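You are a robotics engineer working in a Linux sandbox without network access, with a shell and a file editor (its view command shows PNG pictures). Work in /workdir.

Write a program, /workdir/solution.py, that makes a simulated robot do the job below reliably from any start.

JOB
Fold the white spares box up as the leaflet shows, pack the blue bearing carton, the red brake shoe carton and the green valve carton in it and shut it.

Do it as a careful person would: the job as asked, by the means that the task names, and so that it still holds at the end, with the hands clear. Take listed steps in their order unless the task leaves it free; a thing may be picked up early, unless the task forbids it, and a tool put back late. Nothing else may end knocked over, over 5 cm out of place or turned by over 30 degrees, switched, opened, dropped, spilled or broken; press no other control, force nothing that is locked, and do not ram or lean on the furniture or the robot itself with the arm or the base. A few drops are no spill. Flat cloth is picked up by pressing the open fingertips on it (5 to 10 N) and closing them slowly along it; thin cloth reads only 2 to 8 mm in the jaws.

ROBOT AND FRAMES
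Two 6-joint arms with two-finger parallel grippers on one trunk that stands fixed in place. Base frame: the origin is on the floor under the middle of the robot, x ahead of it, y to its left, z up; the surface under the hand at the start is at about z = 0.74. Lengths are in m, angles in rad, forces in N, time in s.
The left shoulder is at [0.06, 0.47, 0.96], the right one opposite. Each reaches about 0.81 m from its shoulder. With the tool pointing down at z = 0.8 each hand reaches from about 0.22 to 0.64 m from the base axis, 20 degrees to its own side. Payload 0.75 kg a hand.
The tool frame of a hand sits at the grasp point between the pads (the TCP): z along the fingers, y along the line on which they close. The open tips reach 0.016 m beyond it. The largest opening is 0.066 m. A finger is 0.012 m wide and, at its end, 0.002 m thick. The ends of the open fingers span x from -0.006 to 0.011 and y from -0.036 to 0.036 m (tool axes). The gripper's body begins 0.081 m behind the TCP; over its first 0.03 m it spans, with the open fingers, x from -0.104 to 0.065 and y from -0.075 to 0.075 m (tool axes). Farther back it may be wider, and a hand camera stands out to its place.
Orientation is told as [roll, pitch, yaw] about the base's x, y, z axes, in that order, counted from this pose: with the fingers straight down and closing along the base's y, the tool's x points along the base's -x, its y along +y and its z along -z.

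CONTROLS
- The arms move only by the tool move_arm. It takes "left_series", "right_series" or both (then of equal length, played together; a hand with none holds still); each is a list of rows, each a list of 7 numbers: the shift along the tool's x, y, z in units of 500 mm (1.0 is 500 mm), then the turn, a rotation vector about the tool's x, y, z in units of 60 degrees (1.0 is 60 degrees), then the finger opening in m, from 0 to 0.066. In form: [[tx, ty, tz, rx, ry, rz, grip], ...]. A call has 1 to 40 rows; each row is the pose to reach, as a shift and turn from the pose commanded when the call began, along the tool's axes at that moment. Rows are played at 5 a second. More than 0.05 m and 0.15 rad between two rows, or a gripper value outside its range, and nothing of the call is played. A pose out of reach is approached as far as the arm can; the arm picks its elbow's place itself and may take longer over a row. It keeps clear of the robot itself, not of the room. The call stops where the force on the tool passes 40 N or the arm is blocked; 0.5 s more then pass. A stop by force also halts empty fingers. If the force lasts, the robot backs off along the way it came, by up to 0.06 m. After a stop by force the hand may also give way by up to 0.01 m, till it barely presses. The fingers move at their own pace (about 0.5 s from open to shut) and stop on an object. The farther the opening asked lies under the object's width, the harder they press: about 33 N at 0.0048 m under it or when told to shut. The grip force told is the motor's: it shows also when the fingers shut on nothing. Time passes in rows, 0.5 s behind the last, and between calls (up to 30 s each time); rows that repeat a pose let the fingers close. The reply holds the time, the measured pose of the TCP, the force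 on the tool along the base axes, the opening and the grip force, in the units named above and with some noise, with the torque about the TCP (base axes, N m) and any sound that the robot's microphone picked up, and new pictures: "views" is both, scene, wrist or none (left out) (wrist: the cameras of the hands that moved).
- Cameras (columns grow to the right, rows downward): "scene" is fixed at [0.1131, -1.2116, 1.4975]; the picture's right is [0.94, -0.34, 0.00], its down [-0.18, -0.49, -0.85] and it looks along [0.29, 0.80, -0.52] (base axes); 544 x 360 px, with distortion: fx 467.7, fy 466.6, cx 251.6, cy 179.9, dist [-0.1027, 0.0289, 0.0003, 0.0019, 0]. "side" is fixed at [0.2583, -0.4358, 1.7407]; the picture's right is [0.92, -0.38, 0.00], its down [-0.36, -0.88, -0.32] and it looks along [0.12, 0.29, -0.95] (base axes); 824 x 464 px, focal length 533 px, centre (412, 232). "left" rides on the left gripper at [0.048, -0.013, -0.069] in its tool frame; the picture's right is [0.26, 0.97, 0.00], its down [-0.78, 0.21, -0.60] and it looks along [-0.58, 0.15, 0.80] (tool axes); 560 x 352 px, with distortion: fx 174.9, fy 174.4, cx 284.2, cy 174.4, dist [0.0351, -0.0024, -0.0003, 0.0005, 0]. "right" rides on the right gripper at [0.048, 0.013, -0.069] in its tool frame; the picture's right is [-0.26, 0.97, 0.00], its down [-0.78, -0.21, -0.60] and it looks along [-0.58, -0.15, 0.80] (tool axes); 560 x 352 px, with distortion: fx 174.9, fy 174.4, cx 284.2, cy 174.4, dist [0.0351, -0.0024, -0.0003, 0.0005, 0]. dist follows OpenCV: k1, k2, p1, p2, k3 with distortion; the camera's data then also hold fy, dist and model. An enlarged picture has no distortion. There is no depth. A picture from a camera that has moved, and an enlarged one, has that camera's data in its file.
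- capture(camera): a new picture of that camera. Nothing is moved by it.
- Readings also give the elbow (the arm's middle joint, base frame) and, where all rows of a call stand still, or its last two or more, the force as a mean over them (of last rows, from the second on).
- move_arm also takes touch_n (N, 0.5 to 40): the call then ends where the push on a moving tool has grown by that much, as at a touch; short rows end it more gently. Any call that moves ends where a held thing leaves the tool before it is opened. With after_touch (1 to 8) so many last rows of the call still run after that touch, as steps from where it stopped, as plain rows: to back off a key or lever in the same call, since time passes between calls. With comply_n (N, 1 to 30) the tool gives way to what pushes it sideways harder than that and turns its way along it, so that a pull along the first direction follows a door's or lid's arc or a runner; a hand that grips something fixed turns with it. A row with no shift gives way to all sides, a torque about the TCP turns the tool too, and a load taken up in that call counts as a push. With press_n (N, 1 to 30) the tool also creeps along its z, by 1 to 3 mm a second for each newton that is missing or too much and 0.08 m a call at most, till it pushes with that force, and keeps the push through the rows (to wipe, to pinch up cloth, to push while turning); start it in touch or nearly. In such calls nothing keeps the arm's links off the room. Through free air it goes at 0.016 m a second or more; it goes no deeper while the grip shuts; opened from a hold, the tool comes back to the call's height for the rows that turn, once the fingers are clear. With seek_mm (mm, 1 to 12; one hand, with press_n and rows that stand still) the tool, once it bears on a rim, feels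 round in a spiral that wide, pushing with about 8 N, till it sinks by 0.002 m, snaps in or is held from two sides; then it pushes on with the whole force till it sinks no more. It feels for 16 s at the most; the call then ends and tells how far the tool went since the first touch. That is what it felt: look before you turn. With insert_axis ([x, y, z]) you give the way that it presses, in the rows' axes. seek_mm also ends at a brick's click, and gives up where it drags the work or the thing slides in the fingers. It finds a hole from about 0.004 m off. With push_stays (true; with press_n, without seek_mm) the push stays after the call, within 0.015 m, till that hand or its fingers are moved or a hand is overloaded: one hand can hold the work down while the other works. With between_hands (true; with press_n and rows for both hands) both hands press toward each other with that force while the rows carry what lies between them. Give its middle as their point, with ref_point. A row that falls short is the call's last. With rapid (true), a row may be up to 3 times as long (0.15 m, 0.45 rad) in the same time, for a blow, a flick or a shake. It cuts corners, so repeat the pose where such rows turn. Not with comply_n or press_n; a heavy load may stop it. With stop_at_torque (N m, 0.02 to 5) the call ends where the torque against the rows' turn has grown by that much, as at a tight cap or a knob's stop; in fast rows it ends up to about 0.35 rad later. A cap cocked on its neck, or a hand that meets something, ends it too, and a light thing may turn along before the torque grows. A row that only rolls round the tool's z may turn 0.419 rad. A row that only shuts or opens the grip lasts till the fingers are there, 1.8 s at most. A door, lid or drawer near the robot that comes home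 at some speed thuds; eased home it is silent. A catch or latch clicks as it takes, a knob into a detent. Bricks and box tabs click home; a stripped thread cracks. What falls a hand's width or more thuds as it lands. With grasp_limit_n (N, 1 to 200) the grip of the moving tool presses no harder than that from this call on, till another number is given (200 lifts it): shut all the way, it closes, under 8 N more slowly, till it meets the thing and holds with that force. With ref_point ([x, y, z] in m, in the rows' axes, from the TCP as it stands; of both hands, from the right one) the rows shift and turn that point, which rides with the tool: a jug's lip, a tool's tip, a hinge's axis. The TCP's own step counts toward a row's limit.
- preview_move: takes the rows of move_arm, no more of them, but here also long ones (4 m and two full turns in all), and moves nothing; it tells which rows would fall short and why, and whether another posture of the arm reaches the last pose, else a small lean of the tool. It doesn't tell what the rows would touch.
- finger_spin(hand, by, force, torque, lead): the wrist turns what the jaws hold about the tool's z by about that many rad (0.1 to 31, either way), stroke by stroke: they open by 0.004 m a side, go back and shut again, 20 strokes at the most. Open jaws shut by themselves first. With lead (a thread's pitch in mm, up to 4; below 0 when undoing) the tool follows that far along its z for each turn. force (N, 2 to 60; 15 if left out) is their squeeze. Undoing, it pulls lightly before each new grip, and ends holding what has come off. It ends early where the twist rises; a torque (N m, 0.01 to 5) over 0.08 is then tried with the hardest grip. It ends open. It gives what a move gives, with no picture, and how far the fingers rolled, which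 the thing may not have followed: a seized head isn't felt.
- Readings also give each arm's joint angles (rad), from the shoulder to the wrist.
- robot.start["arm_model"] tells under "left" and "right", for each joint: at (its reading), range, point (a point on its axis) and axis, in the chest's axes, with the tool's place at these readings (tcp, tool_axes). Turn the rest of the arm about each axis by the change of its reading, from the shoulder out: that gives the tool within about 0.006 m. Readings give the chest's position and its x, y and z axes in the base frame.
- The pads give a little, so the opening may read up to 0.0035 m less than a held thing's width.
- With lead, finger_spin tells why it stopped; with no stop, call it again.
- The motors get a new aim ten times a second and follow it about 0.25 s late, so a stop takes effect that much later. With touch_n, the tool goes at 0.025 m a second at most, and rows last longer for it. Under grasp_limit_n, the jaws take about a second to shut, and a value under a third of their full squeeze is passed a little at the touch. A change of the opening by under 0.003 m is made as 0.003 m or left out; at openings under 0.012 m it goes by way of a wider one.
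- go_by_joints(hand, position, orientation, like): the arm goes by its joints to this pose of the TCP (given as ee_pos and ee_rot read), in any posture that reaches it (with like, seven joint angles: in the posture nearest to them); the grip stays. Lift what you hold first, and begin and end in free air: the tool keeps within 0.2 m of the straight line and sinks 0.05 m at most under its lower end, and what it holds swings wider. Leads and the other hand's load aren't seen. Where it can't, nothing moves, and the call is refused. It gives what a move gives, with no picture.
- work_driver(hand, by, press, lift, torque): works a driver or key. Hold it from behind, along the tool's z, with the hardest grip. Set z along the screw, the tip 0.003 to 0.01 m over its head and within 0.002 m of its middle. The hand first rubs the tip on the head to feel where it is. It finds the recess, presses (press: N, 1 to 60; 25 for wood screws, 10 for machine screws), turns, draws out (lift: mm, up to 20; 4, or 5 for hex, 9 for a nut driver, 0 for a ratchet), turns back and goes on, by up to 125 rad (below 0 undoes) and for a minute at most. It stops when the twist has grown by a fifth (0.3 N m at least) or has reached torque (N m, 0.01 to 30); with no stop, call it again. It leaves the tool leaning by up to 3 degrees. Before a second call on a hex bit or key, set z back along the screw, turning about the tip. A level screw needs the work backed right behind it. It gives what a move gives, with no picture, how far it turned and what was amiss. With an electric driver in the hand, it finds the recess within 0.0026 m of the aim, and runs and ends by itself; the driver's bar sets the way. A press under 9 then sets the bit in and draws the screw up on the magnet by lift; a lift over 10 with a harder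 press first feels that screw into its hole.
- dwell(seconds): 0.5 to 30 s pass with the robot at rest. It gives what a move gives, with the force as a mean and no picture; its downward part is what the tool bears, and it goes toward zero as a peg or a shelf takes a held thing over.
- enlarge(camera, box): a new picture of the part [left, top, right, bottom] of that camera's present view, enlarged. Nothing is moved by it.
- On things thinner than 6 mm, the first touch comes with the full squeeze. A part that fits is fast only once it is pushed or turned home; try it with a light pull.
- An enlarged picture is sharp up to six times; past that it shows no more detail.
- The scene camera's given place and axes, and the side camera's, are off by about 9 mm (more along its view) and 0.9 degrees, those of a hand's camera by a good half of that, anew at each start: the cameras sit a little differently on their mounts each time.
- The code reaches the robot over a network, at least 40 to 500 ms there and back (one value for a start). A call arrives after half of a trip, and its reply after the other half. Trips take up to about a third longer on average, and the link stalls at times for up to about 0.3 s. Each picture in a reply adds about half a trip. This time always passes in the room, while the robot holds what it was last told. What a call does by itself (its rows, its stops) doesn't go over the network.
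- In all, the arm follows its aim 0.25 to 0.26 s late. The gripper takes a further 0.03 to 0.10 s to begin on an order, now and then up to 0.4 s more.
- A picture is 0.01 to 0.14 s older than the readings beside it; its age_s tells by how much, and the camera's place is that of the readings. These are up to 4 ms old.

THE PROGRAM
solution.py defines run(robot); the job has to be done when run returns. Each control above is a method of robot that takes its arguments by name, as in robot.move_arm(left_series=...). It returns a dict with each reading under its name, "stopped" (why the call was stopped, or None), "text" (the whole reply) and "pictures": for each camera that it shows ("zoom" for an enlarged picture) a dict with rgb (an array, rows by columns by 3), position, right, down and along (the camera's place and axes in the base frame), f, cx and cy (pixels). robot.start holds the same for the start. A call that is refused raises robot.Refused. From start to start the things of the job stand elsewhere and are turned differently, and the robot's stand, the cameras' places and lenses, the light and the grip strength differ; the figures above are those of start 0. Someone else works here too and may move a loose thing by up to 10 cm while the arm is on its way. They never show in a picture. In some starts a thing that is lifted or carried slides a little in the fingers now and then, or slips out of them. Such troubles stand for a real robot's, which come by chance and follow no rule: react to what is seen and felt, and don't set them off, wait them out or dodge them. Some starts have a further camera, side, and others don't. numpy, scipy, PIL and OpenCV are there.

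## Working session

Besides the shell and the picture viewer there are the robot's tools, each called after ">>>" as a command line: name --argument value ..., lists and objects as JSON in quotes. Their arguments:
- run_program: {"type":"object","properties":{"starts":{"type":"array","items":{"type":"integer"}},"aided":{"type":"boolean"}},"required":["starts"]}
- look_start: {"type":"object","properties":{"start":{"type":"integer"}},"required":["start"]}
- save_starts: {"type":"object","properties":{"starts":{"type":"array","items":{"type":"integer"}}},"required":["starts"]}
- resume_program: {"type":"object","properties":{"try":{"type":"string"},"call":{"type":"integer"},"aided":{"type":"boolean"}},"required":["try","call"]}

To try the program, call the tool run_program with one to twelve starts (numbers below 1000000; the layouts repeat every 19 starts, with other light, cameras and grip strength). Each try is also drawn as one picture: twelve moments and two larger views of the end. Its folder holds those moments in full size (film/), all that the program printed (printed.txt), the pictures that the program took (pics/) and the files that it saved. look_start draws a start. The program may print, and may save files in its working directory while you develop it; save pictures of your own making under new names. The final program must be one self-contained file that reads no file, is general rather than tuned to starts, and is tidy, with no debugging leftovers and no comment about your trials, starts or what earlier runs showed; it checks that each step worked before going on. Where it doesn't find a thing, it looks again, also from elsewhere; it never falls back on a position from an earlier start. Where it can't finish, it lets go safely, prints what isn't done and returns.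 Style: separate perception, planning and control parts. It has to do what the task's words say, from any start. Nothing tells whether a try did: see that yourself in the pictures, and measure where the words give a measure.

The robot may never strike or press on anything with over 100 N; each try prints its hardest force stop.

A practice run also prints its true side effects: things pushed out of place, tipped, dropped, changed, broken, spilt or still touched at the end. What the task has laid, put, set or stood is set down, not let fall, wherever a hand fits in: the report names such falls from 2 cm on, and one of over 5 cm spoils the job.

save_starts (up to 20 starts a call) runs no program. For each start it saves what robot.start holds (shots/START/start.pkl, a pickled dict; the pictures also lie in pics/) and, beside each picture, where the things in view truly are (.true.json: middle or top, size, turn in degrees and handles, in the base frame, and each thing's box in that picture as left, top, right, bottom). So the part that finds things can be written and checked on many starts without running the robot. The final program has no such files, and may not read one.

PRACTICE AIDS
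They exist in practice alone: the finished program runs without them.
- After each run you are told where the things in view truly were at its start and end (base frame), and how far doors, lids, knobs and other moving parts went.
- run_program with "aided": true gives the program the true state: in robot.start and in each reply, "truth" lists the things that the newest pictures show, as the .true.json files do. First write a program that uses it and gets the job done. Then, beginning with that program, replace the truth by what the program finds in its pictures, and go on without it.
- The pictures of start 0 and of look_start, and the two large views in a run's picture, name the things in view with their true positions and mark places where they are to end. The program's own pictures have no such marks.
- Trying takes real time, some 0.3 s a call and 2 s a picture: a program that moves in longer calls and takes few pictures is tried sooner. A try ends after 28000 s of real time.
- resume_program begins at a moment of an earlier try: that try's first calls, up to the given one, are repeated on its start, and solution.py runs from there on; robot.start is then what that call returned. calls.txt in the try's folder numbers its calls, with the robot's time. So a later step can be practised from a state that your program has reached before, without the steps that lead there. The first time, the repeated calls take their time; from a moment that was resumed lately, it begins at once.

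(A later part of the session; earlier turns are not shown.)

>>> run_program --starts '[0,1,2,3]' --aided true

```text
start 0: the program ran to its end; ended at 995 s after 413 calls; force stops 3, the hardest at 41 N; side effects: none; picture: runs/050_start0/film.png
truly, at the start (base frame, m): white spares box middle [0.474, -0.168, 0.741], turned 163.0 degrees; blue bearing carton middle [0.361, 0.139, 0.749], turned 21.0 degrees; white spares box inside top [0.473, -0.17, 0.743], turned 163.0 degrees; red brake shoe carton middle [0.565, 0.133, 0.749], turned 143.0 degrees; green valve carton middle [0.342, 0.055, 0.749], turned 156.0 degrees; grey hip guide middle [0.385, 0.272, 0.781], turned -90.0 degrees; white spares box right back ear middle [0.32, -0.233, 0.741], turned to 0.0 degrees (shut 90.0, open 0.0); white spares box right side middle [0.352, -0.13, 0.741], turned to 0.0 degrees (shut 90.0, open 0.0); white spares box back wall middle [0.442, -0.272, 0.741], turned to -0.0 degrees (shut 90.0, open 0.0); white spares box right lid wing middle [0.298, -0.338, 0.741], turned to 0.0 degrees (shut 90.0, open 0.0); white spares box right front ear middle [0.383, -0.028, 0.741], turned to -0.0 degrees (shut 90.0, open 0.0); white spares box lid middle [0.412, -0.37, 0.741], turned to 0.0 degrees (shut 90.0, open 0.0); green foam cell middle [0.36, 0.345, 0.768], turned -88.0 degrees; white spares box front wall middle [0.506, -0.065, 0.741], turned to -0.0 degrees (shut 90.0, open 0.0); grey hip guide middle [0.53, 0.272, 0.781], turned -90.0 degrees; yellow foam cell middle [0.443, 0.345, 0.762], turned -88.0 degrees
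truly, at the end (base frame, m): white spares box middle [0.384, -0.084, 0.741], turned -169.0 degrees; blue bearing carton middle [0.361, 0.139, 0.749], turned 21.0 degrees; white spares box inside top [0.384, -0.085, 0.743], turned -169.0 degrees; red brake shoe carton middle [0.565, 0.133, 0.749], turned 143.0 degrees; green valve carton middle [0.457, 0.107, 0.749], turned 170.0 degrees; white spares box right back ear middle [0.327, -0.175, 0.768], turned to 88.4 degrees (shut 90.0, open 0.0); white spares box back wall middle [0.404, -0.19, 0.742], turned to 0.0 degrees (shut 90.0, open 0.0); white spares box left back ear middle [0.47, -0.147, 0.768], turned to 89.0 degrees (shut 90.0, open 0.0); white spares box lid middle [0.423, -0.291, 0.742], turned to -0.1 degrees (shut 90.0, open 0.0); white spares box right side middle [0.284, -0.103, 0.768], turned to 89.2 degrees (shut 90.0, open 0.0); white spares box right lid wing middle [0.309, -0.316, 0.742], turned to 0.5 degrees (shut 90.0, open 0.0); grey hip guide middle [0.385, 0.272, 0.781], turned -90.0 degrees; green foam cell middle [0.36, 0.345, 0.768], turned -88.0 degrees; white spares box left side middle [0.484, -0.064, 0.768], turned to 89.2 degrees (shut 90.0, open 0.0); white spares box wall top middle [0.369, -0.006, 0.795], turned to 84.5 degrees (shut 90.0, open 0.0); white spares box left lid wing middle [0.539, -0.272, 0.742], turned to 0.5 degrees (shut 90.0, open 0.0)
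truly, parts that move: white spares box right back ear turns from 90 (shut) to 0 (open) degrees: 0 at the start, -18.8 to 153.4 on the way, 88.4 at the end; white spares box right side turns from 90 (shut) to 0 (open) degrees: 0 at the start, 0 to 144.4 on the way, 89.2 at the end; white spares box back wall turns from 90 (shut) to 0 (open) degrees: -0 at the start, -1 to 1.3 on the way, 0 at the end; white spares box right lid wing turns from 90 (shut) to 0 (open) degrees: 0 at the start, 0 to 0.5 on the way, 0.5 at the end; white spares box right front ear turns from 90 (shut) to 0 (open) degrees: -0 at the start, -18.6 to 152.9 on the way, 89.6 at the end; white spares box lid turns from 90 (shut) to 0 (open) degrees: 0 at the start, -0.4 to 0.3 on the way, -0.1 at the end; white spares box front wall turns from 90 (shut) to 0 (open) degrees: -0 at the start, -1.2 to 90.8 on the way, 89.5 at the end; white spares box left side turns from 90 (shut) to 0 (open) degrees: 0 at the start, 0 to 143.6 on the way, 89.2 at the end

start 1: the program ran to its end; ended at 1206 s after 555 calls; force stops 2, the hardest at 43 N; side effects: none; picture: runs/050_start1/film.png
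truly, at the start (base frame, m): white spares box middle [0.399, -0.121, 0.741], turned 173.0 degrees; blue bearing carton middle [0.57, 0.213, 0.749], turned -126.0 degrees; white spares box inside top [0.399, -0.123, 0.743], turned 173.0 degrees; red brake shoe carton middle [0.559, 0.107, 0.749], turned -120.0 degrees; green valve carton middle [0.418, 0.196, 0.749], turned -174.0 degrees; white spares box inner wall middle [0.421, 0.045, 0.741], turned to -0.0 degrees (shut 90.0, open 0.0); white spares box right front ear middle [0.286, 0.002, 0.741], turned to -0.0 degrees (shut 90.0, open 0.0); grey hip guide middle [0.335, 0.322, 0.781], turned -90.0 degrees; white spares box wall top middle [0.417, 0.016, 0.741], turned to -0.0 degrees (shut 90.0, open 0.0); white spares box right side middle [0.272, -0.105, 0.741], turned to 0.0 degrees (shut 90.0, open 0.0); white spares box front wall middle [0.413, -0.014, 0.741], turned to -0.0 degrees (shut 90.0, open 0.0); white spares box right back ear middle [0.258, -0.211, 0.741], turned to 0.0 degrees (shut 90.0, open 0.0); grey hip guide middle [0.48, 0.322, 0.781], turned -90.0 degrees; white spares box back wall middle [0.385, -0.229, 0.741], turned to -0.0 degrees (shut 90.0, open 0.0); green foam cell middle [0.31, 0.395, 0.768], turned -88.0 degrees; yellow foam cell middle [0.393, 0.395, 0.762], turned -88.0 degrees
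truly, at the end (base frame, m): white spares box middle [0.384, -0.087, 0.741], turned -169.0 degrees; blue bearing carton middle [0.348, -0.062, 0.752], turned -80.0 degrees; white spares box inside top [0.384, -0.089, 0.743], turned -169.0 degrees; red brake shoe carton middle [0.559, 0.107, 0.749], turned -120.0 degrees; green valve carton middle [0.371, -0.135, 0.752], turned 100.0 degrees; white spares box lid flap middle [0.427, -0.312, 0.889], turned to 86.9 degrees (shut 90.0, open 0.0); grey hip guide middle [0.48, 0.322, 0.781], turned -90.0 degrees; grey hip guide middle [0.335, 0.322, 0.781], turned -90.0 degrees; green foam cell middle [0.476, 0.395, 0.768], turned -87.0 degrees; yellow foam cell middle [0.393, 0.395, 0.762], turned -88.0 degrees; white spares box right lid wing middle [0.32, -0.275, 0.841], turned to 86.5 degrees (shut 90.0, open 0.0); green foam cell middle [0.31, 0.395, 0.768], turned -88.0 degrees; green foam cell middle [0.559, 0.395, 0.768], turned -87.0 degrees; orange knee pommel middle [0.587, 0.305, 0.782], turned -90.0 degrees; white spares box lid middle [0.418, -0.266, 0.823], turned to -0.1 degrees (shut 90.0, open 0.0); white spares box left lid wing middle [0.513, -0.238, 0.841], turned to 85.1 degrees (shut 90.0, open 0.0)
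truly, parts that move: white spares box inner wall turns from 90 (shut) to 0 (open) degrees: -0 at the start, -0.9 to 134.7 on the way, 99.5 at the end; white spares box right front ear turns from 90 (shut) to 0 (open) degrees: -0 at the start, -22.1 to 153.3 on the way, 89.6 at the end; white spares box wall top turns from 90 (shut) to 0 (open) degrees: -0 at the start, -0.4 to 80.8 on the way, 79.6 at the end; white spares box right side turns from 90 (shut) to 0 (open) degrees: 0 at the start, 0 to 145.7 on the way, 88.8 at the end; white spares box front wall turns from 90 (shut) to 0 (open) degrees: -0 at the start, -1.4 to 90.6 on the way, 89.6 at the end; white spares box right back ear turns from 90 (shut) to 0 (open) degrees: 0 at the start, -22.3 to 153.5 on the way, 89.2 at the end; white spares box back wall turns from 90 (shut) to 0 (open) degrees: -0 at the start, -1.1 to 87.8 on the way, 39 at the end; white spares box right lid wing turns from 90 (shut) to 0 (open) degrees: 0 at the start, 0 to 145.9 on the way, 86.5 at the end

start 2: the program ran to its end; ended at 812 s after 345 calls; force stops 0; side effects: none; picture: runs/050_start2/film.png
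truly, at the start (base frame, m): white spares box middle [0.447, -0.09, 0.741], turned -178.0 degrees; blue bearing carton middle [0.384, 0.256, 0.749], turned 119.0 degrees; white spares box inside top [0.447, -0.092, 0.743], turned -178.0 degrees; red brake shoe carton middle [0.655, 0.271, 0.749], turned -70.0 degrees; green valve carton middle [0.486, 0.228, 0.749], turned -70.0 degrees; grey hip guide middle [0.48, 0.372, 0.781], turned -90.0 degrees; grey hip guide middle [0.335, 0.372, 0.781], turned -90.0 degrees; orange knee pommel middle [0.587, 0.355, 0.782], turned -90.0 degrees; green foam cell middle [0.476, 0.445, 0.768], turned -87.0 degrees; yellow foam cell middle [0.393, 0.445, 0.762], turned -88.0 degrees; green foam cell middle [0.559, 0.445, 0.768], turned -87.0 degrees; green foam cell middle [0.31, 0.445, 0.768], turned -88.0 degrees; white spares box right side middle [0.319, -0.095, 0.741], turned to 0.0 degrees (shut 90.0, open 0.0); white spares box right back ear middle [0.324, -0.203, 0.741], turned to 0.0 degrees (shut 90.0, open 0.0); white spares box right front ear middle [0.315, 0.012, 0.741], turned to -0.0 degrees (shut 90.0, open 0.0); white spares box back wall middle [0.451, -0.198, 0.741], turned to -0.0 degrees (shut 90.0, open 0.0)
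truly, at the end (base frame, m): white spares box middle [0.415, -0.233, 0.742], turned -180.0 degrees; blue bearing carton middle [0.384, 0.256, 0.749], turned 119.0 degrees; white spares box inside top [0.415, -0.235, 0.743], turned -180.0 degrees; red brake shoe carton middle [0.655, 0.271, 0.749], turned -70.0 degrees; green valve carton middle [0.486, 0.228, 0.749], turned -70.0 degrees; white spares box right back ear middle [0.34, -0.313, 0.771], turned to 88.0 degrees (shut 90.0, open 0.0); white spares box left back ear middle [0.491, -0.312, 0.771], turned to 89.1 degrees (shut 90.0, open 0.0); white spares box back wall middle [0.415, -0.342, 0.742], turned to 0.0 degrees (shut 90.0, open 0.0); white spares box lid middle [0.416, -0.445, 0.742], turned to -0.1 degrees (shut 90.0, open 0.0); grey hip guide middle [0.335, 0.372, 0.781], turned -90.0 degrees; white spares box right side middle [0.31, -0.234, 0.768], turned to 83.0 degrees (shut 90.0, open 0.0); white spares box left side middle [0.52, -0.233, 0.768], turned to 82.9 degrees (shut 90.0, open 0.0); white spares box right lid wing middle [0.298, -0.448, 0.742], turned to 0.4 degrees (shut 90.0, open 0.0); white spares box left lid wing middle [0.533, -0.448, 0.742], turned to 0.6 degrees (shut 90.0, open 0.0); white spares box inner wall middle [0.415, -0.128, 0.807], turned to 77.7 degrees (shut 90.0, open 0.0); white spares box lid flap middle [0.416, -0.543, 0.741], turned to -0.0 degrees (shut 90.0, open 0.0)
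truly, parts that move: white spares box right side turns from 90 (shut) to 0 (open) degrees: 0 at the start, 0 to 139.8 on the way, 83 at the end; white spares box right back ear turns from 90 (shut) to 0 (open) degrees: 0 at the start, -7.8 to 152.9 on the way, 88 at the end; white spares box right front ear turns from 90 (shut) to 0 (open) degrees: -0 at the start, -7.6 to 153.6 on the way, 89.2 at the end; white spares box back wall turns from 90 (shut) to 0 (open) degrees: -0 at the start, -1 to 0.3 on the way, 0 at the end; white spares box right lid wing turns from 90 (shut) to 0 (open) degrees: 0 at the start, 0 to 0.4 on the way, 0.4 at the end; white spares box lid turns from 90 (shut) to 0 (open) degrees: 0 at the start, -0.3 to 0.3 on the way, -0.1 at the end; white spares box front wall turns from 90 (shut) to 0 (open) degrees: -0 at the start, -2.9 to 88.5 on the way, 48.8 at the end; white spares box wall top turns from 90 (shut) to 0 (open) degrees: -0 at the start, -0.7 to 11.3 on the way, 1.2 at the end

start 3: the program ran to its end; ended at 915 s after 447 calls; force stops 4, the hardest at 45 N; side effects: none; picture: runs/050_start3/film.png
truly, at the start (base frame, m): white spares box middle [0.408, -0.093, 0.741], turned 161.0 degrees; blue bearing carton middle [0.329, 0.227, 0.749], turned 151.0 degrees; white spares box inside top [0.407, -0.095, 0.743], turned 161.0 degrees; red brake shoe carton middle [0.618, 0.261, 0.749], turned -11.0 degrees; green valve carton middle [0.424, 0.23, 0.749], turned 26.0 degrees; white spares box right side middle [0.286, -0.051, 0.741], turned to 0.0 degrees (shut 90.0, open 0.0); white spares box right front ear middle [0.322, 0.051, 0.741], turned to -0.0 degrees (shut 90.0, open 0.0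); white spares box front wall middle [0.443, 0.009, 0.741], turned to -0.0 degrees (shut 90.0, open 0.0); white spares box right back ear middle [0.251, -0.153, 0.741], turned to 0.0 degrees (shut 90.0, open 0.0); white spares box wall top middle [0.453, 0.038, 0.741], turned to -0.0 degrees (shut 90.0, open 0.0); white spares box back wall middle [0.372, -0.195, 0.741], turned to -0.0 degrees (shut 90.0, open 0.0); white spares box inner wall middle [0.462, 0.065, 0.741], turned to -0.0 degrees (shut 90.0, open 0.0); white spares box left side middle [0.529, -0.135, 0.741], turned to 0.0 degrees (shut 90.0, open 0.0); white spares box left front ear middle [0.564, -0.033, 0.741], turned to -0.0 degrees (shut 90.0, open 0.0); white spares box left back ear middle [0.493, -0.237, 0.741], turned to 0.0 degrees (shut 90.0, open 0.0); white spares box right lid wing middle [0.226, -0.257, 0.741], turned to 0.0 degrees (shut 90.0, open 0.0)
truly, at the end (base frame, m): white spares box middle [0.383, -0.087, 0.741], turned -170.0 degrees; blue bearing carton middle [0.329, 0.227, 0.749], turned 151.0 degrees; white spares box inside top [0.383, -0.089, 0.743], turned -170.0 degrees; red brake shoe carton middle [0.618, 0.261, 0.749], turned -11.0 degrees; green valve carton middle [0.424, 0.23, 0.749], turned 26.0 degrees; white spares box right back ear middle [0.324, -0.177, 0.768], turned to 88.2 degrees (shut 90.0, open 0.0); white spares box back wall middle [0.401, -0.194, 0.741], turned to 0.0 degrees (shut 90.0, open 0.0); white spares box left back ear middle [0.467, -0.153, 0.768], turned to 88.4 degrees (shut 90.0, open 0.0); white spares box lid middle [0.418, -0.296, 0.741], turned to -0.0 degrees (shut 90.0, open 0.0); white spares box right side middle [0.282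, -0.104, 0.768], turned to 89.2 degrees (shut 90.0, open 0.0); white spares box right lid wing middle [0.302, -0.318, 0.742], turned to 0.2 degrees (shut 90.0, open 0.0); grey hip guide middle [0.335, 0.372, 0.781], turned -90.0 degrees; white spares box left side middle [0.483, -0.07, 0.768], turned to 89.2 degrees (shut 90.0, open 0.0); white spares box wall top middle [0.37, -0.01, 0.795], turned to 86.2 degrees (shut 90.0, open 0.0); white spares box left lid wing middle [0.534, -0.279, 0.742], turned to 0.4 degrees (shut 90.0, open 0.0); white spares box lid flap middle [0.434, -0.393, 0.742], turned to 0.0 degrees (shut 90.0, open 0.0)
truly, parts that move: white spares box right side turns from 90 (shut) to 0 (open) degrees: 0 at the start, 0 to 143.2 on the way, 89.2 at the end; white spares box right front ear turns from 90 (shut) to 0 (open) degrees: -0 at the start, -14.8 to 153.6 on the way, 89.6 at the end; white spares box front wall turns from 90 (shut) to 0 (open) degrees: -0 at the start, -2.7 to 90.7 on the way, 89.5 at the end; white spares box right back ear turns from 90 (shut) to 0 (open) degrees: 0 at the start, -15 to 153.9 on the way, 88.2 at the end; white spares box wall top turns from 90 (shut) to 0 (open) degrees: -0 at the start, -1 to 87.5 on the way, 86.2 at the end; white spares box back wall turns from 90 (shut) to 0 (open) degrees: -0 at the start, -1.1 to 1.8 on the way, 0 at the end; white spares box inner wall turns from 90 (shut) to 0 (open) degrees: -0 at the start, -0.1 to 137.9 on the way, 93 at the end; white spares box left side turns from 90 (shut) to 0 (open) degrees: 0 at the start, 0 to 145.5 on the way, 89.2 at the end
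```

```bash
cd /workdir && for s in 0 1 2 3; do echo "--- $s"; grep -E "==|LOOK|STOP|Start|Stopped|CAL|CARTON|heard" runs/050_start$s/out.txt | cut -c1-190; done
```

```text
--- 0
== find_box call 0 wall 0 cpu 1
CAL gauge [-6.1 -2.4] -0.32 [12, 10] [1.8 1.7 1.7 1.5 1.5 1.7 1.  1.7 1.6 1.8 0.9 2.  1.6 1.1 1.  1.4 0.6 1.  1.4 1.5 1.2 1.8]
CAL left tip [ 2.5 -0.3 18.4] mount [  2.2  -1.4 -10.9] joints [ 0.7  0.5 -0.1 -1.6 -0.4  0.4] wall 91 cpu 19
CAL right tip [ 2.5 -0.4 18.6] mount [-2.7  4.4  3.9] joints [ 0.9  0.1  0.6 -3.7  1.2  2.7] wall 91 cpu 19
== raise_sides call 53 wall 91 cpu 19
62  LOOK True 274/285 err(0.4 -0.6 0.0)
71  LOOK True 265/275 err(0.1 -0.7 0.2)
81  LOOK True 244/257 err(-0.4 -0.8 -0.0) ns 21/21
93  LOOK True 327/380 err(0.6 -0.5 -0.1) ns 86/86 nfe 0/-7 nbe 0/-7
103  LOOK True 278/353 err(1.2 -0.2 -0.2) nfe 0/-7 nbe 0/-7 fs 12/13
113  LOOK True 289/327 err(0.6 -0.5 0.0) nfe 0/-7 nbe 0/-7 fs 28/27
125  LOOK True 284/367 err(0.5 0.5 -0.1) nfe 0/-7 nbe 0/-7 fs 86/86 ffe 0/-4 fbe 0/-5
== turn_ears_in call 125 wall 252 cpu 24
136  LOOK True 297/356 err(0.9 -0.0 -0.0) nfe 0/-7 nbe 0/-7 ffe 89/90 fbe 0/-5
147  LOOK True 325/380 err(1.0 0.2 0.1) nfe 0/-7 nbe 0/-7 fbe 91/90
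158  LOOK True 377/403 err(1.4 0.8 -0.1) nfe 0/-7 nbe 90/90
169  LOOK True 373/391 err(1.6 0.8 -0.3) nfe 89/89
== raise_front call 169 wall 370 cpu 27
179  LOOK True 374/391 err(1.2 0.6 -0.1) inner 16/14
189  LOOK True 386/399 err(1.2 0.8 -0.0) inner 30/27
197  LOOK True 370/387 err(1.4 0.8 -0.3)
209  LOOK True 356/383 err(1.1 0.7 -0.1) inner 80/79
221  LOOK True 358/377 err(0.9 0.5 -0.1) front 22/23 inner 81/79
233  LOOK True 355/366 err(1.2 0.5 -0.1) front 38/39 inner 82/79
245  LOOK True 316/322 err(1.2 0.7 -0.1) front 46/49 inner 84/79
== make_room call 245 wall 517 cpu 38
248  CARTON green [0.333 0.049] (array([55., 40., 18.]), array([-55., 309.]), 'err', array([ 2.8, -1.5]), 0)
255  CARTON green [0.336 0.046] (array([55., 40., 18.]), array([-56., 308.]), 'err', array([ 1.6, -3.1]), -1)
261  CARTON green [0.447 0.094] (array([55., 40., 18.]), array([ 60., 358.]), 'err', array([ 1.2, -1.2]), 0)
264  CARTON blue [0.351 0.145] (array([60., 45., 18.]), array([-35., 392.]), 'err', array([ 1.3, -2. ]), -1)
267  CARTON red [0.546 0.124] (array([75., 45., 18.]), array([167., 380.]), 'err', array([-0.4, -1.6]), -1)
== lock_front call 267 wall 542 cpu 39
275  LOOK True 311/358 err(0.9 -0.1 0.1) inner 83/79
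288 t716 r(-73 -59 88) e(2 -136 13) g0.0/26 ns 88 top 58 STOP stopped in row 14 (left hand): the held thing left the tool; the commanded pose is now the measured one
291  LOOK False 16/28 err(0.6 0.5 0.5) top 82/59 inner 98/121
297 t729 r(-74 75 56) e(1 -2 -0) g0.0/0 STOP stopped in row 2 (right hand): the force on the tool passed its limit at 40 N (the readings are from after the
303  LOOK True 354/384 err(1.1 0.7 -0.1) front 46/52 top 81/34 inner 39/79 ffe 90/87
311  LOOK True 327/357 err(0.9 -0.0 -0.1) front 46/52 top 80/34 inner 39/79 ffe 90/87
324 t794 r(40 -114 2) e(115 -191 -73) g59.6/0 STOP stopped in row 1 (left hand): the held thing left the tool; the commanded pose is now the measured one
327  LOOK False 15/29 err(1.3 -1.1 0.3) top 82/59 inner 98/120
334 t811 r(-75 77 56) e(-0 0 0) g0.0/0 box 0.387 -0.080 11.1 tilt 1 inner 118 STOP stopped in row 2 (right hand): the force on the tool passed its limit at 41 N (the readings are from after 
340  LOOK True 358/383 err(0.9 0.7 -0.1) front 46/52 top 81/30 inner 36/79 ffe 90/86
348  LOOK True 304/356 err(0.6 0.7 -0.0) front 46/52 top 80/30 inner 37/79 ffe 90/86
358 t871 l(33 72 0) e(-7 -1 -15) g19.9/0 fs 87 top 51 inner 117 STOP stopped in row 5 (left hand): the held thing left the tool; the commanded pose is now the measured one
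364  LOOK False 3/28 err(1.3 -0.2 -0.6) top 82/58 inner 98/120
368 t890 r(-78 74 53) e(-2 -3 -3) g0.0/26 top 79 inner 100 heard: click, click
369 t891 r(-77 75 53) e(-2 175 -47) g0.0/26 STOP stopped in row 2 (left hand): the held thing left the tool; the commanded pose is now the measured one
370 t893 l(33 75 3) e(-7 -3 -4) g9.2/2 r(-78 72 54) e(-3 172 -46) g0.0/25 box 0.384 -0.085 10.9 tilt 1 STOP stopped in row 3 (left hand): the held thing left the tool; the commanded pose is 
376  LOOK True 325/332 err(1.2 1.1 0.1) front 91/90 top 82/78 inner 56/101
384  LOOK True 325/329 err(1.3 0.6 -0.2) top 82/78 inner 56/101
398  LOOK False 15/25 err(0.9 -0.5 0.1) top 82/76 inner 98/103
405 t972 r(-74 75 53) e(1 -2 -3) g0.0/0 inner 91 STOP stopped in row 2 (right hand): the force on the tool passed its limit at 41 N (the readings are from after the
411  LOOK True 328/333 err(1.3 0.6 -0.3) front 90/90 inner 72/95
Stopped, as the card does not stay as it should: front, inner. Not done: locking the front wall, folding the lid up, packing the cartons, shutting the box.
--- 1
== find_box call 0 wall 0 cpu 1
CAL gauge [-1.1  1.6] 0.12 [12, 12] [2.2 0.9 0.9 1.4 1.2 1.  1.3 1.7 1.6 1.3 1.8 1.6 0.7 0.7 1.3 1.5 1.8 1.  1.7 0.5 0.6 1.1 0.9 0.8]
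CAL left tip [ 2.9 -0.3 18.3] mount [-6.2  0.5  3.2] joints [ 0.5  0.  -0.2 -2.1 -0.1 -4.3] wall 74 cpu 11
CAL right tip [ 1.6 -0.  19.7] mount [-2.   1.4  0.4] joints [ 0.1  0.1 -0.8 -0.4  0.7 -0.2] wall 74 cpu 11
== raise_sides call 53 wall 74 cpu 11
62  LOOK True 269/275 err(-0.2 -0.4 -0.2)
72  LOOK True 281/291 err(-0.4 -0.2 0.0)
82  LOOK True 262/273 err(-0.3 -0.4 -0.1) ns 22/20
94  LOOK True 332/404 err(0.3 0.0 -0.1) ns 87/87 nfe 0/-9 nbe 0/-9
104  LOOK True 299/357 err(0.9 -0.1 -0.1) nfe 0/-9 nbe 0/-9 fs 12/13
114  LOOK True 319/379 err(0.6 -0.0 -0.2) nfe 0/-9 nbe 0/-9 fs 26/27
122  LOOK True 316/371 err(0.7 -0.2 -0.3) nfe 0/-9 nbe 0/-9
134  LOOK True 280/363 err(0.5 0.2 -0.1) nfe 0/-9 nbe 0/-9 fs 88/87 ffe 0/-9 fbe 0/-9
== turn_ears_in call 134 wall 234 cpu 16
145  LOOK True 289/357 err(1.1 0.5 -0.2) nfe 0/-9 nbe 0/-9 ffe 90/90 fbe 0/-9
156  LOOK True 335/387 err(0.8 1.0 -0.2) nfe 0/-9 nbe 0/-9 fbe 91/90
167  LOOK True 367/400 err(1.1 1.1 -0.2) nfe 0/-9 nbe 90/89
178  LOOK True 376/392 err(1.0 1.1 -0.1) nfe 90/89
== raise_front call 178 wall 352 cpu 19
188  LOOK True 375/393 err(1.1 0.9 -0.1) inner 1/-1
196  LOOK True 374/391 err(0.6 1.2 -0.1)
206  LOOK True 375/395 err(0.7 0.9 -0.2) inner 16/13
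216  LOOK True 378/394 err(1.0 1.2 -0.1) inner 31/25
228  LOOK True 366/389 err(0.8 0.7 -0.2) top 0/4 inner 80/78
240  LOOK True 362/377 err(1.0 0.9 -0.1) front 23/23 top 0/4 inner 82/78
248  LOOK True 380/399 err(1.4 1.2 -0.3) top 0/4 inner 81/78
260  LOOK True 372/389 err(0.9 1.1 -0.2) front 38/39 top 0/4 inner 83/78
272  LOOK True 364/385 err(0.9 1.0 0.0) front 48/50 top 0/3 inner 84/78
== make_room call 272 wall 512 cpu 28
275  CARTON green [0.414 0.184] (array([55., 40., 18.]), array([ 17., 449.]), 'err', array([-0.6, -1.8]), 0)
278  CARTON blue [0.564 0.205] (array([60., 45., 18.]), array([168., 462.]), 'err', array([-2.2, -2.1]), 0)
281  CARTON red [0.534 0.118] (array([75., 45., 18.]), array([155., 357.]), 'err', array([-1.8, -1.7]), 0)
== lock_front call 281 wall 521 cpu 29
289  LOOK True 349/387 err(0.8 0.5 -0.1) top 0/3 inner 82/78
300 t664 l(35 77 7) e(-5 -1 -0) g8.2/30 inner 122 top 58 STOP stopped in row 5 (left hand): the held thing left the tool; the commanded pose is now the measured one
305  LOOK False 11/27 err(1.1 0.2 0.8) top 82/59 inner 98/120
311 t681 r(-74 77 57) e(1 0 1) g0.0/0 STOP stopped in row 2 (right hand): the force on the tool passed its limit at 43 N (the readings are from after the
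317  LOOK True 388/405 err(0.8 1.6 -0.2) front 46/52 top 81/34 inner 39/78 ffe 90/87
325  LOOK True 353/375 err(0.8 1.2 -0.2) front 46/52 top 80/34 inner 40/78 ffe 90/87
339  LOOK False 19/24 err(0.3 1.5 -0.2) top 82/56 inner 98/121
344 t751 r(-74 76 56) e(1 -1 -0) g0.0/0 inner 113 top 67 STOP stopped in row 2 (right hand): the force on the tool passed its limit at 41 N (the readings are from after the
350  LOOK True 333/380 err(0.7 1.1 -0.4) front 41/43 top 81/30 inner 31/79
359  LOOK True 264/341 err(0.0 2.0 -0.2) front 39/43 top 80/30 inner 32/79
374  LOOK False 10/31 err(0.1 2.1 -0.1) top 82/59 inner 98/120
377 t821 r(-75 75 54) e(0 -2 -2) g0.0/25 inner 99 top 81 heard: click, click
383  LOOK True 336/345 err(1.4 2.1 -0.4) front 91/90 inner 84/99
== raise_lid call 383 wall 712 cpu 42
393  LOOK True 326/335 err(1.2 1.5 -0.2) inner 84/99 nw 1/0
403  LOOK True 326/331 err(0.9 1.1 -0.1) inner 84/99 nw 4/4
411  LOOK True 337/342 err(1.0 1.9 -0.3) inner 84/99
421  LOOK True 327/333 err(1.1 1.3 -0.3) inner 84/99 nw 25/25
433  LOOK True 333/337 err(0.9 1.6 -0.2) inner 84/99 nw 87/87
Starting this step afresh: the right hand falls short
445  LOOK True 341/345 err(1.3 1.4 -0.2) inner 84/99 fw 15/15
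456  LOOK True 371/376 err(1.2 1.3 -0.4) inner 84/99 fw 33/31
468  LOOK True 348/352 err(1.0 1.4 -0.2) inner 84/99 fw 86/85
473 t1042 r(-21 -300 18) e(-1 -1 -3) g43.1/0 flap 22 STOP stopped in row 8 (right hand): the held thing left the tool; the commanded pose is now the measured one
474 t1043 l(-29 397 270) e(-0 2 0) g65.9/0 r(-21 -299 18) e(-1 -1 -3) g43.7/0 STOP stopped in row 1 (right hand): the held thing left the tool; the commanded pose is now the measured one
480  LOOK True 336/341 err(1.1 1.1 -0.2) inner 84/99 flap 22/22
492  LOOK True 338/344 err(1.0 1.4 0.1) top 83/80 inner 84/99 flap 89/87
501  LOOK True 317/324 err(1.5 1.7 0.1) top 83/80 inner 84/99
515  LOOK True 365/388 err(1.1 1.4 -0.2) top 83/80 inner 84/100 back 39/39 lid -0/-0
== pack call 515 wall 974 cpu 52
518  CARTON green [0.411 0.184] (array([55., 40., 18.]), array([ 84., 270.]), 'err', array([-0.4, -1.8]), 0)
521  CARTON green [0.414 0.19 ] (array([55., 40., 18.]), array([ 86., 269.]), 'err', array([ 0.8, -2.3]), 1)
530  CARTON green [ 0.363 -0.128] (array([55., 40., 18.]), array([-23., -48.]), 'err', array([ 0.7, -2.8]), 0)
533  CARTON blue [0.564 0.205] (array([60., 45., 18.]), array([235., 258.]), 'err', array([-1.9, -2.4]), 0)
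536  CARTON blue [0.576 0.211] (array([60., 45., 18.]), array([237., 258.]), 'err', array([ 0.1, -1.9]), 0)
545  CARTON blue [ 0.363 -0.071] None
550  CARTON blue [ 0.363 -0.065] None
553  CARTON blue [ 0.336 -0.077] None
Stopped, as the blue carton is not to be found. Not done: packing the cartons, shutting the box.
--- 2
== find_box call 0 wall 0 cpu 1
CAL gauge [-5.9 -2. ] -0.08 [12, 12] [0.5 1.6 1.8 1.8 1.1 1.6 2.  0.6 1.7 1.  2.7 2.1 0.6 1.3 1.1 2.2 1.6 0.6 1.4 0.9 0.7 1.2 1.1 2. ]
CAL left tip [ 2.6 -0.3 18.5] mount [1.3 4.5 0.3] joints [ 0.6  0.7 -0.9 -1.1  0.8 -1.1] wall 76 cpu 12
CAL right tip [ 2.7 -0.2 18.6] mount [-3.9  6.   8.7] joints [-0.2  0.4 -0.2 -0.7  2.3 -2.3] wall 76 cpu 12
== raise_sides call 53 wall 76 cpu 12
62  LOOK True 286/294 err(-1.3 -0.9 -0.0)
71  LOOK True 285/295 err(-1.0 -1.1 -0.1)
81  LOOK True 263/274 err(-1.2 -0.8 -0.0) ns 19/19
94  LOOK True 293/300 err(-1.1 -0.9 -0.2) ns 37/37
103  LOOK True 273/284 err(-1.3 -0.7 -0.2)
116  LOOK True 319/332 err(-0.6 -0.7 -0.2) ns 83/83
126  LOOK True 250/259 err(-0.5 -0.5 -0.2) fs 18/18
136  LOOK True 269/279 err(-0.2 -0.6 -0.3) fs 31/31
149  LOOK True 288/317 err(-0.4 -0.6 -0.4) fs 85/85
== turn_ears_in call 149 wall 271 cpu 18
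160  LOOK True 260/273 err(-0.4 -0.5 -0.5) ffe 90/90
171  LOOK True 295/305 err(-0.7 0.0 -0.1) fbe 91/90
182  LOOK True 328/341 err(-0.2 0.5 -0.3) nbe 90/89
193  LOOK True 339/351 err(0.1 0.6 -0.3) nfe 89/90
== raise_front call 193 wall 384 cpu 21
201  LOOK True 349/359 err(-0.2 0.6 -0.2)
211  LOOK True 338/354 err(-0.2 0.6 -0.4) inner 15/15
221  LOOK True 365/378 err(-0.0 0.7 -0.4) inner 26/26
229  LOOK True 343/355 err(-0.2 0.6 -0.1)
242  LOOK False 48/376 err(1.8 43.8 0.0) inner 26/32
242  LOOK True 330/350 err(-0.5 1.0 -0.4) inner 38/32
250  LOOK True 346/360 err(-0.0 1.0 -0.3) inner 37/32
263  LOOK True 352/366 err(-0.2 0.2 -0.2) inner 78/78
275  LOOK True 322/336 err(-0.2 0.8 -0.5) front 23/23 inner 79/78
287  LOOK True 345/353 err(0.1 0.3 -0.3) front 38/39 inner 80/78
299  LOOK True 309/335 err(-0.5 0.5 -0.3) front -1/49 inner 63/78
307  LOOK True 333/357 err(-0.0 0.1 -0.3) front -1/49 inner 63/78
Starting this step afresh: the box has moved
316  LOOK True 338/363 err(0.1 0.6 -0.4) front 1/49 inner 69/78
Starting this step afresh: the box has moved
325  LOOK True 363/395 err(0.3 0.6 -0.4) front 0/49 inner 61/78
Starting this step afresh: the box has moved
334  LOOK True 337/362 err(0.2 0.7 -0.4) front 1/49 inner 63/78
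Starting this step afresh: the box has moved
343  LOOK True 341/363 err(0.2 0.7 -0.4) front 2/49 inner 75/78
Stopped, as the card does not stay as it should: front, inner. Not done: raising the front wall, making room for the box, locking the front wall, folding the lid up, packing the cartons, shu
--- 3
== find_box call 0 wall 0 cpu 1
CAL gauge [-3.1  6.1] 0.44 [11, 10] [0.4 2.  0.8 1.9 1.2 1.8 1.4 1.2 1.9 3.  1.1 1.5 1.5 1.6 2.  1.4 1.6 1.  1.7 1.8 1.4]
CAL left tip [ 2.2 -0.1 18.9] mount [ 1.8 -2.3  4.1] joints [ 0.8  0.4 -0.7 -4.4  2.2 -0.1] wall 77 cpu 14
CAL right tip [ 2.5  0.  17.9] mount [ 6.1 -0.1 -2.1] joints [-0.9  0.3 -0.1  4.4 -0.6 -0.6] wall 77 cpu 14
== raise_sides call 53 wall 77 cpu 14
62  LOOK False 30/301 err(-18.8 -31.3 20.3)
62  LOOK True 288/298 err(-0.6 -0.9 0.0)
71  LOOK True 299/310 err(-0.4 -0.8 0.1)
80  LOOK True 295/307 err(-0.6 -1.0 0.2)
89  LOOK True 294/305 err(-0.1 -0.8 0.3)
99  LOOK True 268/286 err(-0.1 -0.8 0.0) ns 14/13
105 t167 r(-117 -29 21) e(11 1 -79) g52.6/0 ns 27 STOP stopped in row 2 (right hand): the force on the tool passed its limit at 42 N (the readings are from after the
Starting this step afresh: stopped in row 2 (right hand): the force on the tool passed its limit at 42 N (the readings are from after the stop); the commanded pose is now the measured one
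112  LOOK True 287/299 err(-0.5 -1.0 0.2) ns 28/27
124  LOOK True 404/421 err(0.3 -1.0 -0.2) ns 85/85
134  LOOK True 369/386 err(0.3 -0.8 0.1) fs 6/7
142  LOOK True 364/380 err(0.5 -0.6 -0.0)
152  LOOK True 359/374 err(0.8 -0.9 -0.0) fs 21/21
164  LOOK True 330/380 err(0.0 -0.7 0.2) fs 87/87 ffe 0/-9 fbe 0/-9
== turn_ears_in call 164 wall 281 cpu 23
176  LOOK True 341/370 err(0.4 -0.1 -0.1) ffe 90/89 fbe 0/-9
187  LOOK True 394/402 err(0.4 0.2 -0.0) fbe 91/90
198  LOOK True 400/412 err(0.8 0.8 0.2) nbe 90/89
209  LOOK True 389/401 err(0.9 0.6 -0.2) nfe 90/89
== raise_front call 209 wall 387 cpu 26
219  LOOK True 385/397 err(0.4 0.8 0.1) inner 0/-0
229  LOOK True 379/394 err(0.5 0.6 0.1) inner 10/9
237  LOOK True 378/394 err(0.3 0.6 -0.0)
247  LOOK True 382/395 err(0.4 0.5 -0.1) inner 22/22
259  LOOK True 391/406 err(0.6 0.5 0.1) inner 81/80
271  LOOK True 389/401 err(0.8 0.4 0.0) front 22/23 inner 82/80
279  LOOK True 385/402 err(0.7 0.4 -0.1)
291  LOOK True 384/391 err(0.5 0.4 -0.1) front 38/39 inner 84/80
303  LOOK True 375/384 err(0.6 0.6 0.2) front 50/50 inner 82/80
== make_room call 303 wall 543 cpu 38
306  CARTON green [0.408 0.241] (array([55., 40., 18.]), array([ 16., 488.]), 'err', array([-1.1, -1.8]), 0)
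309  CARTON blue [0.318 0.22 ] (array([60., 45., 18.]), array([-78., 485.]), 'err', array([ 0.5, -1.7]), 0)
312  CARTON red [0.597 0.268] (array([75., 45., 18.]), array([209., 518.]), 'err', array([-2.2, -2. ]), 1)
== lock_front call 312 wall 551 cpu 38
320  LOOK True 381/401 err(0.8 0.3 -0.1)
333 t697 r(-63 -87 92) e(12 -164 17) g0.0/22 ns 88 top 58 STOP stopped in row 14 (left hand): the held thing left the tool; the commanded pose is now the measured one
336  LOOK False 16/25 err(0.6 0.5 0.1) top 82/59 inner 98/121 ns 84/88
342 t706 r(-75 78 57) e(0 1 1) g0.0/0 STOP stopped in row 2 (right hand): the force on the tool passed its limit at 41 N (the readings are from after the
348  LOOK True 386/400 err(0.7 0.6 -0.0) front 46/52 top 81/33 inner 40/80
356  LOOK True 372/400 err(0.9 0.2 0.0) front 46/52 top 80/33 inner 41/80
370  LOOK False 11/20 err(0.9 0.6 -0.4) top 82/56 inner 98/121
376 t773 r(-75 77 56) e(0 -0 -0) g0.0/0 top 63 inner 116 STOP stopped in row 2 (right hand): the force on the tool passed its limit at 42 N (the readings are from after the
382  LOOK True 387/400 err(1.1 0.4 -0.1) front 47/52 top 81/36 inner 41/79
391  LOOK True 362/393 err(0.5 0.1 -0.0) front 47/52 top 80/36 inner 42/79
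405  LOOK False 11/21 err(0.4 1.0 -0.2) top 82/57 inner 98/120
408 t837 r(-75 76 55) e(-0 -1 -1) g0.0/22 STOP stopped in row 1 (left hand): the held thing left the tool; the commanded pose is now the measured one
412 t841 r(-76 74 54) e(-1 -3 -2) g0.0/22 top 80 inner 100 heard: click, click
418  LOOK True 343/350 err(1.5 0.9 -0.1) front 91/90 top 82/78 inner 48/101
432  LOOK False 21/23 err(1.3 -0.3 -0.1) top 82/76 inner 98/103
439 t895 r(-75 76 54) e(0 -0 -2) g0.0/0 ns 89 inner 92 STOP stopped in row 2 (right hand): the force on the tool passed its limit at 45 N (the readings are from after the
445  LOOK True 341/348 err(0.9 1.0 -0.0) front 91/90 top 82/86 inner 71/93
Stopped, as the card does not stay as it should: front, inner. Not done: locking the front wall, folding the lid up, packing the cartons, shutting the box.
```

```bash
cd /workdir && awk '$1>=276 && $1<=303 || $1>=352 && $1<=374' runs/050_start0/out.txt | cut -c1-150; echo; awk '$1>=332 && $1<=348 || $1>=366 && $1<=381' runs/050_start1/out.txt | cut -c1-150; echo;  awk '$1>=328 && $1<=343 || $1>=398 && $1<=414' runs/050_start3/out.txt | cut -c1-150
```

```text
276 t688 r(40 -116 32) e(-0 -1 2) g59.9/0
277 t691 r(41 -116 2) e(1 -1 -1) g59.4/0
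278 t694 l(40 118 106) e(0 -2 1) g65.5/0
280 t696 l(42 91 46) e(2 -2 2) g65.5/0
281 t698 l(42 50 69) e(2 -4 5) g66.1/1 box 0.386 -0.084 10.2 tilt 1 nfe 90 front 90
282 t700 l(43 57 63) e(3 -4 3) g50.4/1 box 0.386 -0.084 10.3 tilt 1 nfe 93 ffe 94
283 t702 l(41 60 44) e(1 -1 -3) g44.5/0 nfe 89 front 89 top 5 inner 105 ffe 90
284 t704 l(37 65 23) e(-3 -2 -5) g32.2/4 front 90 top 13 inner 128
285 t707 l(37 70 16) e(-3 -3 -0) g21.3/6 top 36 inner 124
286 t709 l(38 75 9) e(-2 -3 2) g10.6/10 fs 88 top 55 inner 122
287 t712 top 56
288 t716 r(-73 -59 88) e(2 -136 13) g0.0/26 ns 88 top 58 STOP stopped in row 14 (left hand): the held thing left the tool; the commanded pose is now t
289 t718 l(38 75 7) e(-2 -3 0) g8.1/33 r(-79 75 76) e(-4 -2 1) g0.0/26 box 0.386 -0.085 9.9 tilt 1
290 t719 r(-71 79 79) e(4 2 4) g0.0/26 box 0.386 -0.085 9.9 tilt 1
291 t719 box 0.386 -0.085 9.7 tilt 1
291  LOOK False 16/28 err(0.6 0.5 0.5) top 82/59 inner 98/121
292 t721 r(-73 77 61) e(2 -0 1) g0.0/26 box 0.386 -0.085 9.6 tilt 1
293 t723 r(-74 74 55) e(1 -2 -1) g0.0/25 box 0.385 -0.085 9.8 tilt 1
294 t725 r(-74 75 55) e(1 -2 -1) g0.0/25 box 0.386 -0.085 10.1 tilt 1 inner 120
295 t726 r(-75 75 55) e(0 -2 -1) g0.0/25 box 0.386 -0.085 10.0 tilt 1
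296 t728 r(-75 74 55) e(0 -3 -1) g0.0/26 top 60
297 t729 r(-74 75 56) e(1 -2 -0) g0.0/0 STOP stopped in row 2 (right hand): the force on the tool passed its limit at 40 N (the readings are from afte
298 t731 r(-76 -100 100) e(-1 0 -0) g0.0/0
299 t736 l(40 81 116) e(-0 1 1) g66.1/0 box 0.390 -0.104 8.7 nfe 87 front 52 fs 86 top 34 inner 79 ffe 87
303  LOOK True 354/384 err(1.1 0.7 -0.1) front 46/52 top 81/34 inner 39/79 ffe 90/87
353 t860 l(40 93 44) e(0 -1 1) g66.1/0 top 34 inner 81
354 t862 l(40 50 67) e(0 -4 3) g66.1/0 box 0.383 -0.084 11.0 tilt 1 nfe 92 front 90 ffe 92
355 t864 l(40 57 60) e(0 -4 0) g50.1/1 nfe 96 inner 79 ffe 96
356 t866 l(39 61 41) e(-1 0 -6) g44.5/0 nfe 89 front 86 inner 82 ffe 90
357 t868 l(35 67 16) e(-5 0 -12) g30.8/1 front 89 top 43 inner 109
358 t871 l(33 72 0) e(-7 -1 -15) g19.9/0 fs 87 top 51 inner 117 STOP stopped in row 5 (left hand): the held thing left the tool; the commanded pose is
359 t872 l(32 75 4) e(-8 2 -12) g20.2/1 r(39 -114 2) e(-1 1 -1) g59.6/0 box 0.384 -0.083 10.9 tilt 1 inner 120
360 t874 l(32 75 0) e(-8 -3 -7) g10.6/6 front 90 top 56
361 t877 top 58
362 t881 r(-74 72 69) e(1 -5 -6) g0.0/26 ns 88
363 t882 r(-73 80 76) e(2 3 1) g0.0/25
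364  LOOK False 3/28 err(1.3 -0.2 -0.6) top 82/58 inner 98/120
365 t885 r(-76 78 62) e(-1 1 2) g0.0/26
366 t886 r(-77 76 55) e(-2 -1 -1) g0.0/25 top 60 inner 118
367 t888 r(-77 75 54) e(-2 -2 -2) g0.0/25 top 69 inner 110
368 t890 r(-78 74 53) e(-2 -3 -3) g0.0/26 top 79 inner 100 heard: click, click
369 t891 r(-77 75 53) e(-2 175 -47) g0.0/26 STOP stopped in row 2 (left hand): the held thing left the tool; the commanded pose is now the measured on
370 t893 l(33 75 3) e(-7 -3 -4) g9.2/2 r(-78 72 54) e(-3 172 -46) g0.0/25 box 0.384 -0.085 10.9 tilt 1 STOP stopped in row 3 (left hand): the held thi
371 t896 l(33 79 1) e(-7 1 -7) g9.2/1 r(-77 -99 101) e(-2 1 1) g0.0/26 box 0.383 -0.080 10.8
372 t901 l(38 81 114) e(-2 1 -1) g66.1/0 box 0.386 -0.081 9.9 top 78

332 t729 l(39 57 61) e(-1 -4 1) g50.2/1
333 t731 l(37 60 41) e(-3 -1 -6) g43.5/0 inner 82 front 87
334 t733 l(30 68 9) e(-10 2 -19) g32.1/0 inner 112 top 45 front 89
335 t735 l(29 71 0) e(-11 -2 -15) g20.3/1 inner 121 top 48
336 t737 l(30 73 0) e(-10 -5 -7) g12.0/16 top 53 front 90
337 t740 top 56
338 t744 r(-75 73 68) e(0 -4 -7) g0.0/26
339  LOOK False 19/24 err(0.3 1.5 -0.2) top 82/56 inner 98/121
340 t746 r(-75 76 58) e(0 -1 -2) g0.0/26
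341 t747 r(-75 75 56) e(0 -2 -0) g0.0/26 inner 116 top 61
342 t748 r(-74 75 55) e(1 -2 -1) g0.0/26 inner 109 top 69 ns 88 fs 88
343 t750 r(-74 75 55) e(1 -2 -1) g0.0/26
344 t751 r(-74 76 56) e(1 -1 -0) g0.0/0 inner 113 top 67 STOP stopped in row 2 (right hand): the force on the tool passed its limit at 41 N (the readi
345 t754 r(-79 -101 101) e(-4 -1 1) g0.0/0 inner 120 top 59
346 t759 l(39 80 114) e(-1 -0 -1) g65.5/0 box 0.397 -0.117 9.1 inner 79 nfe 88 top 30 front 43 ffe 87
366 t800 l(41 48 69) e(1 -6 5) g65.9/2 box 0.380 -0.085 11.4 tilt 1 inner 78 nfe 90 front 90 ffe 90
367 t802 l(39 57 61) e(-0 -4 1) g50.3/1 front 89
368 t803 l(40 60 42) e(0 -1 -5) g44.6/0 inner 79 front 85
369 t805 l(36 69 13) e(-4 2 -15) g30.8/0 inner 108 top 50 front 89
370 t807 l(34 74 0) e(-6 1 -15) g19.8/1 inner 120 top 54
371 t809 l(33 73 1) e(-7 -5 -7) g10.4/4 top 58 front 90
373 t816 r(-78 77 73) e(-3 0 -2) g0.0/26
374  LOOK False 10/31 err(0.1 2.1 -0.1) top 82/59 inner 98/120
375 t818 r(-75 79 61) e(0 2 1) g0.0/26
376 t819 r(-75 76 55) e(0 -1 -1) g0.0/26 inner 105 top 74
377 t821 r(-75 75 54) e(0 -2 -2) g0.0/25 inner 99 top 81 heard: click, click
378 t824 r(-72 -96 99) e(3 4 -1) g0.0/26
379 t829 l(41 80 112) e(1 -0 -2) g65.9/0

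328 t686 l(41 60 42) e(1 -1 -4) g42.5/2 nfe 89 front 88 top 4 back -0 inner 110 ffe 89
329 t687 l(38 64 23) e(-2 -3 -5) g34.2/3 front 90 top 15 inner 125
330 t689 l(38 70 17) e(-2 -3 1) g21.6/11 top 33
331 t691 l(38 74 12) e(-2 -4 4) g12.2/13 top 50 inner 123
332 t693 top 56 inner 121
333 t697 r(-63 -87 92) e(12 -164 17) g0.0/22 ns 88 top 58 STOP stopped in row 14 (left hand): the held thing left the tool; the commanded pose is now 
334 t698 l(39 76 6) e(-1 -2 -2) g8.3/28 r(-77 74 69) e(-2 -3 -6) g0.0/22
335 t699 r(-73 81 78) e(2 4 3) g0.0/21
336  LOOK False 16/25 err(0.6 0.5 0.1) top 82/59 inner 98/121 ns 84/88
337 t700 r(-73 79 63) e(2 2 3) g0.0/22
338 t702 r(-75 76 56) e(0 -1 0) g0.0/22 box 0.382 -0.093 9.3 tilt 1
339 t703 r(-75 77 56) e(0 -0 0) g0.0/22 box 0.382 -0.093 9.1 tilt 1
340 t704 r(-75 77 56) e(0 -0 0) g0.0/22 box 0.382 -0.093 9.1 tilt 1 top 60 fs 88
341 t705 r(-75 76 56) e(0 -1 -0) g0.0/22 box 0.382 -0.093 9.1 tilt 1 inner 119
342 t706 r(-75 78 57) e(0 1 1) g0.0/0 STOP stopped in row 2 (right hand): the force on the tool passed its limit at 41 N (the readings are from after 
343 t708 r(-76 -102 100) e(-1 -2 -0) g0.0/0
398 t819 l(43 57 60) e(3 -4 1) g50.8/1 nfe 93 ffe 96
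399 t821 l(43 62 40) e(3 1 -6) g43.2/1 nfe 89 front 86 inner 80 ffe 89
400 t823 l(36 69 11) e(-4 3 -17) g33.1/1 front 89 top 48 inner 109
401 t824 l(34 74 1) e(-6 1 -15) g20.5/2 top 53 inner 117
402 t826 l(34 75 -0) e(-6 -3 -8) g11.5/11 front 90 top 56 inner 121
404 t833 r(-77 74 70) e(-2 -3 -5) g0.0/22 ns 88 top 57
405  LOOK False 11/21 err(0.4 1.0 -0.2) top 82/57 inner 98/120
406 t834 r(-75 76 58) e(-0 -1 -2) g0.0/22
407 t836 r(-75 75 55) e(-0 -2 -1) g0.0/22 top 69 inner 111
408 t837 r(-75 76 55) e(-0 -1 -1) g0.0/22 STOP stopped in row 1 (left hand): the held thing left the tool; the commanded pose is now the measured one
409 t838 l(34 76 -0) e(-6 -2 -7) g9.4/1 r(-75 76 55) e(-0 -1 -1) g0.0/22
410 t839 r(-76 76 55) e(-1 -1 -1) g0.0/22 top 71 inner 109
411 t840 r(-76 75 55) e(-1 -2 -1) g0.0/22 top 76 inner 104
412 t841 r(-76 74 54) e(-1 -3 -2) g0.0/22 top 80 inner 100 heard: click, click
413 t845 r(-76 -99 101) e(-1 1 1) g0.0/22
414 t850 l(39 82 115) e(-1 2 -0) g65.9/0 top 78
```

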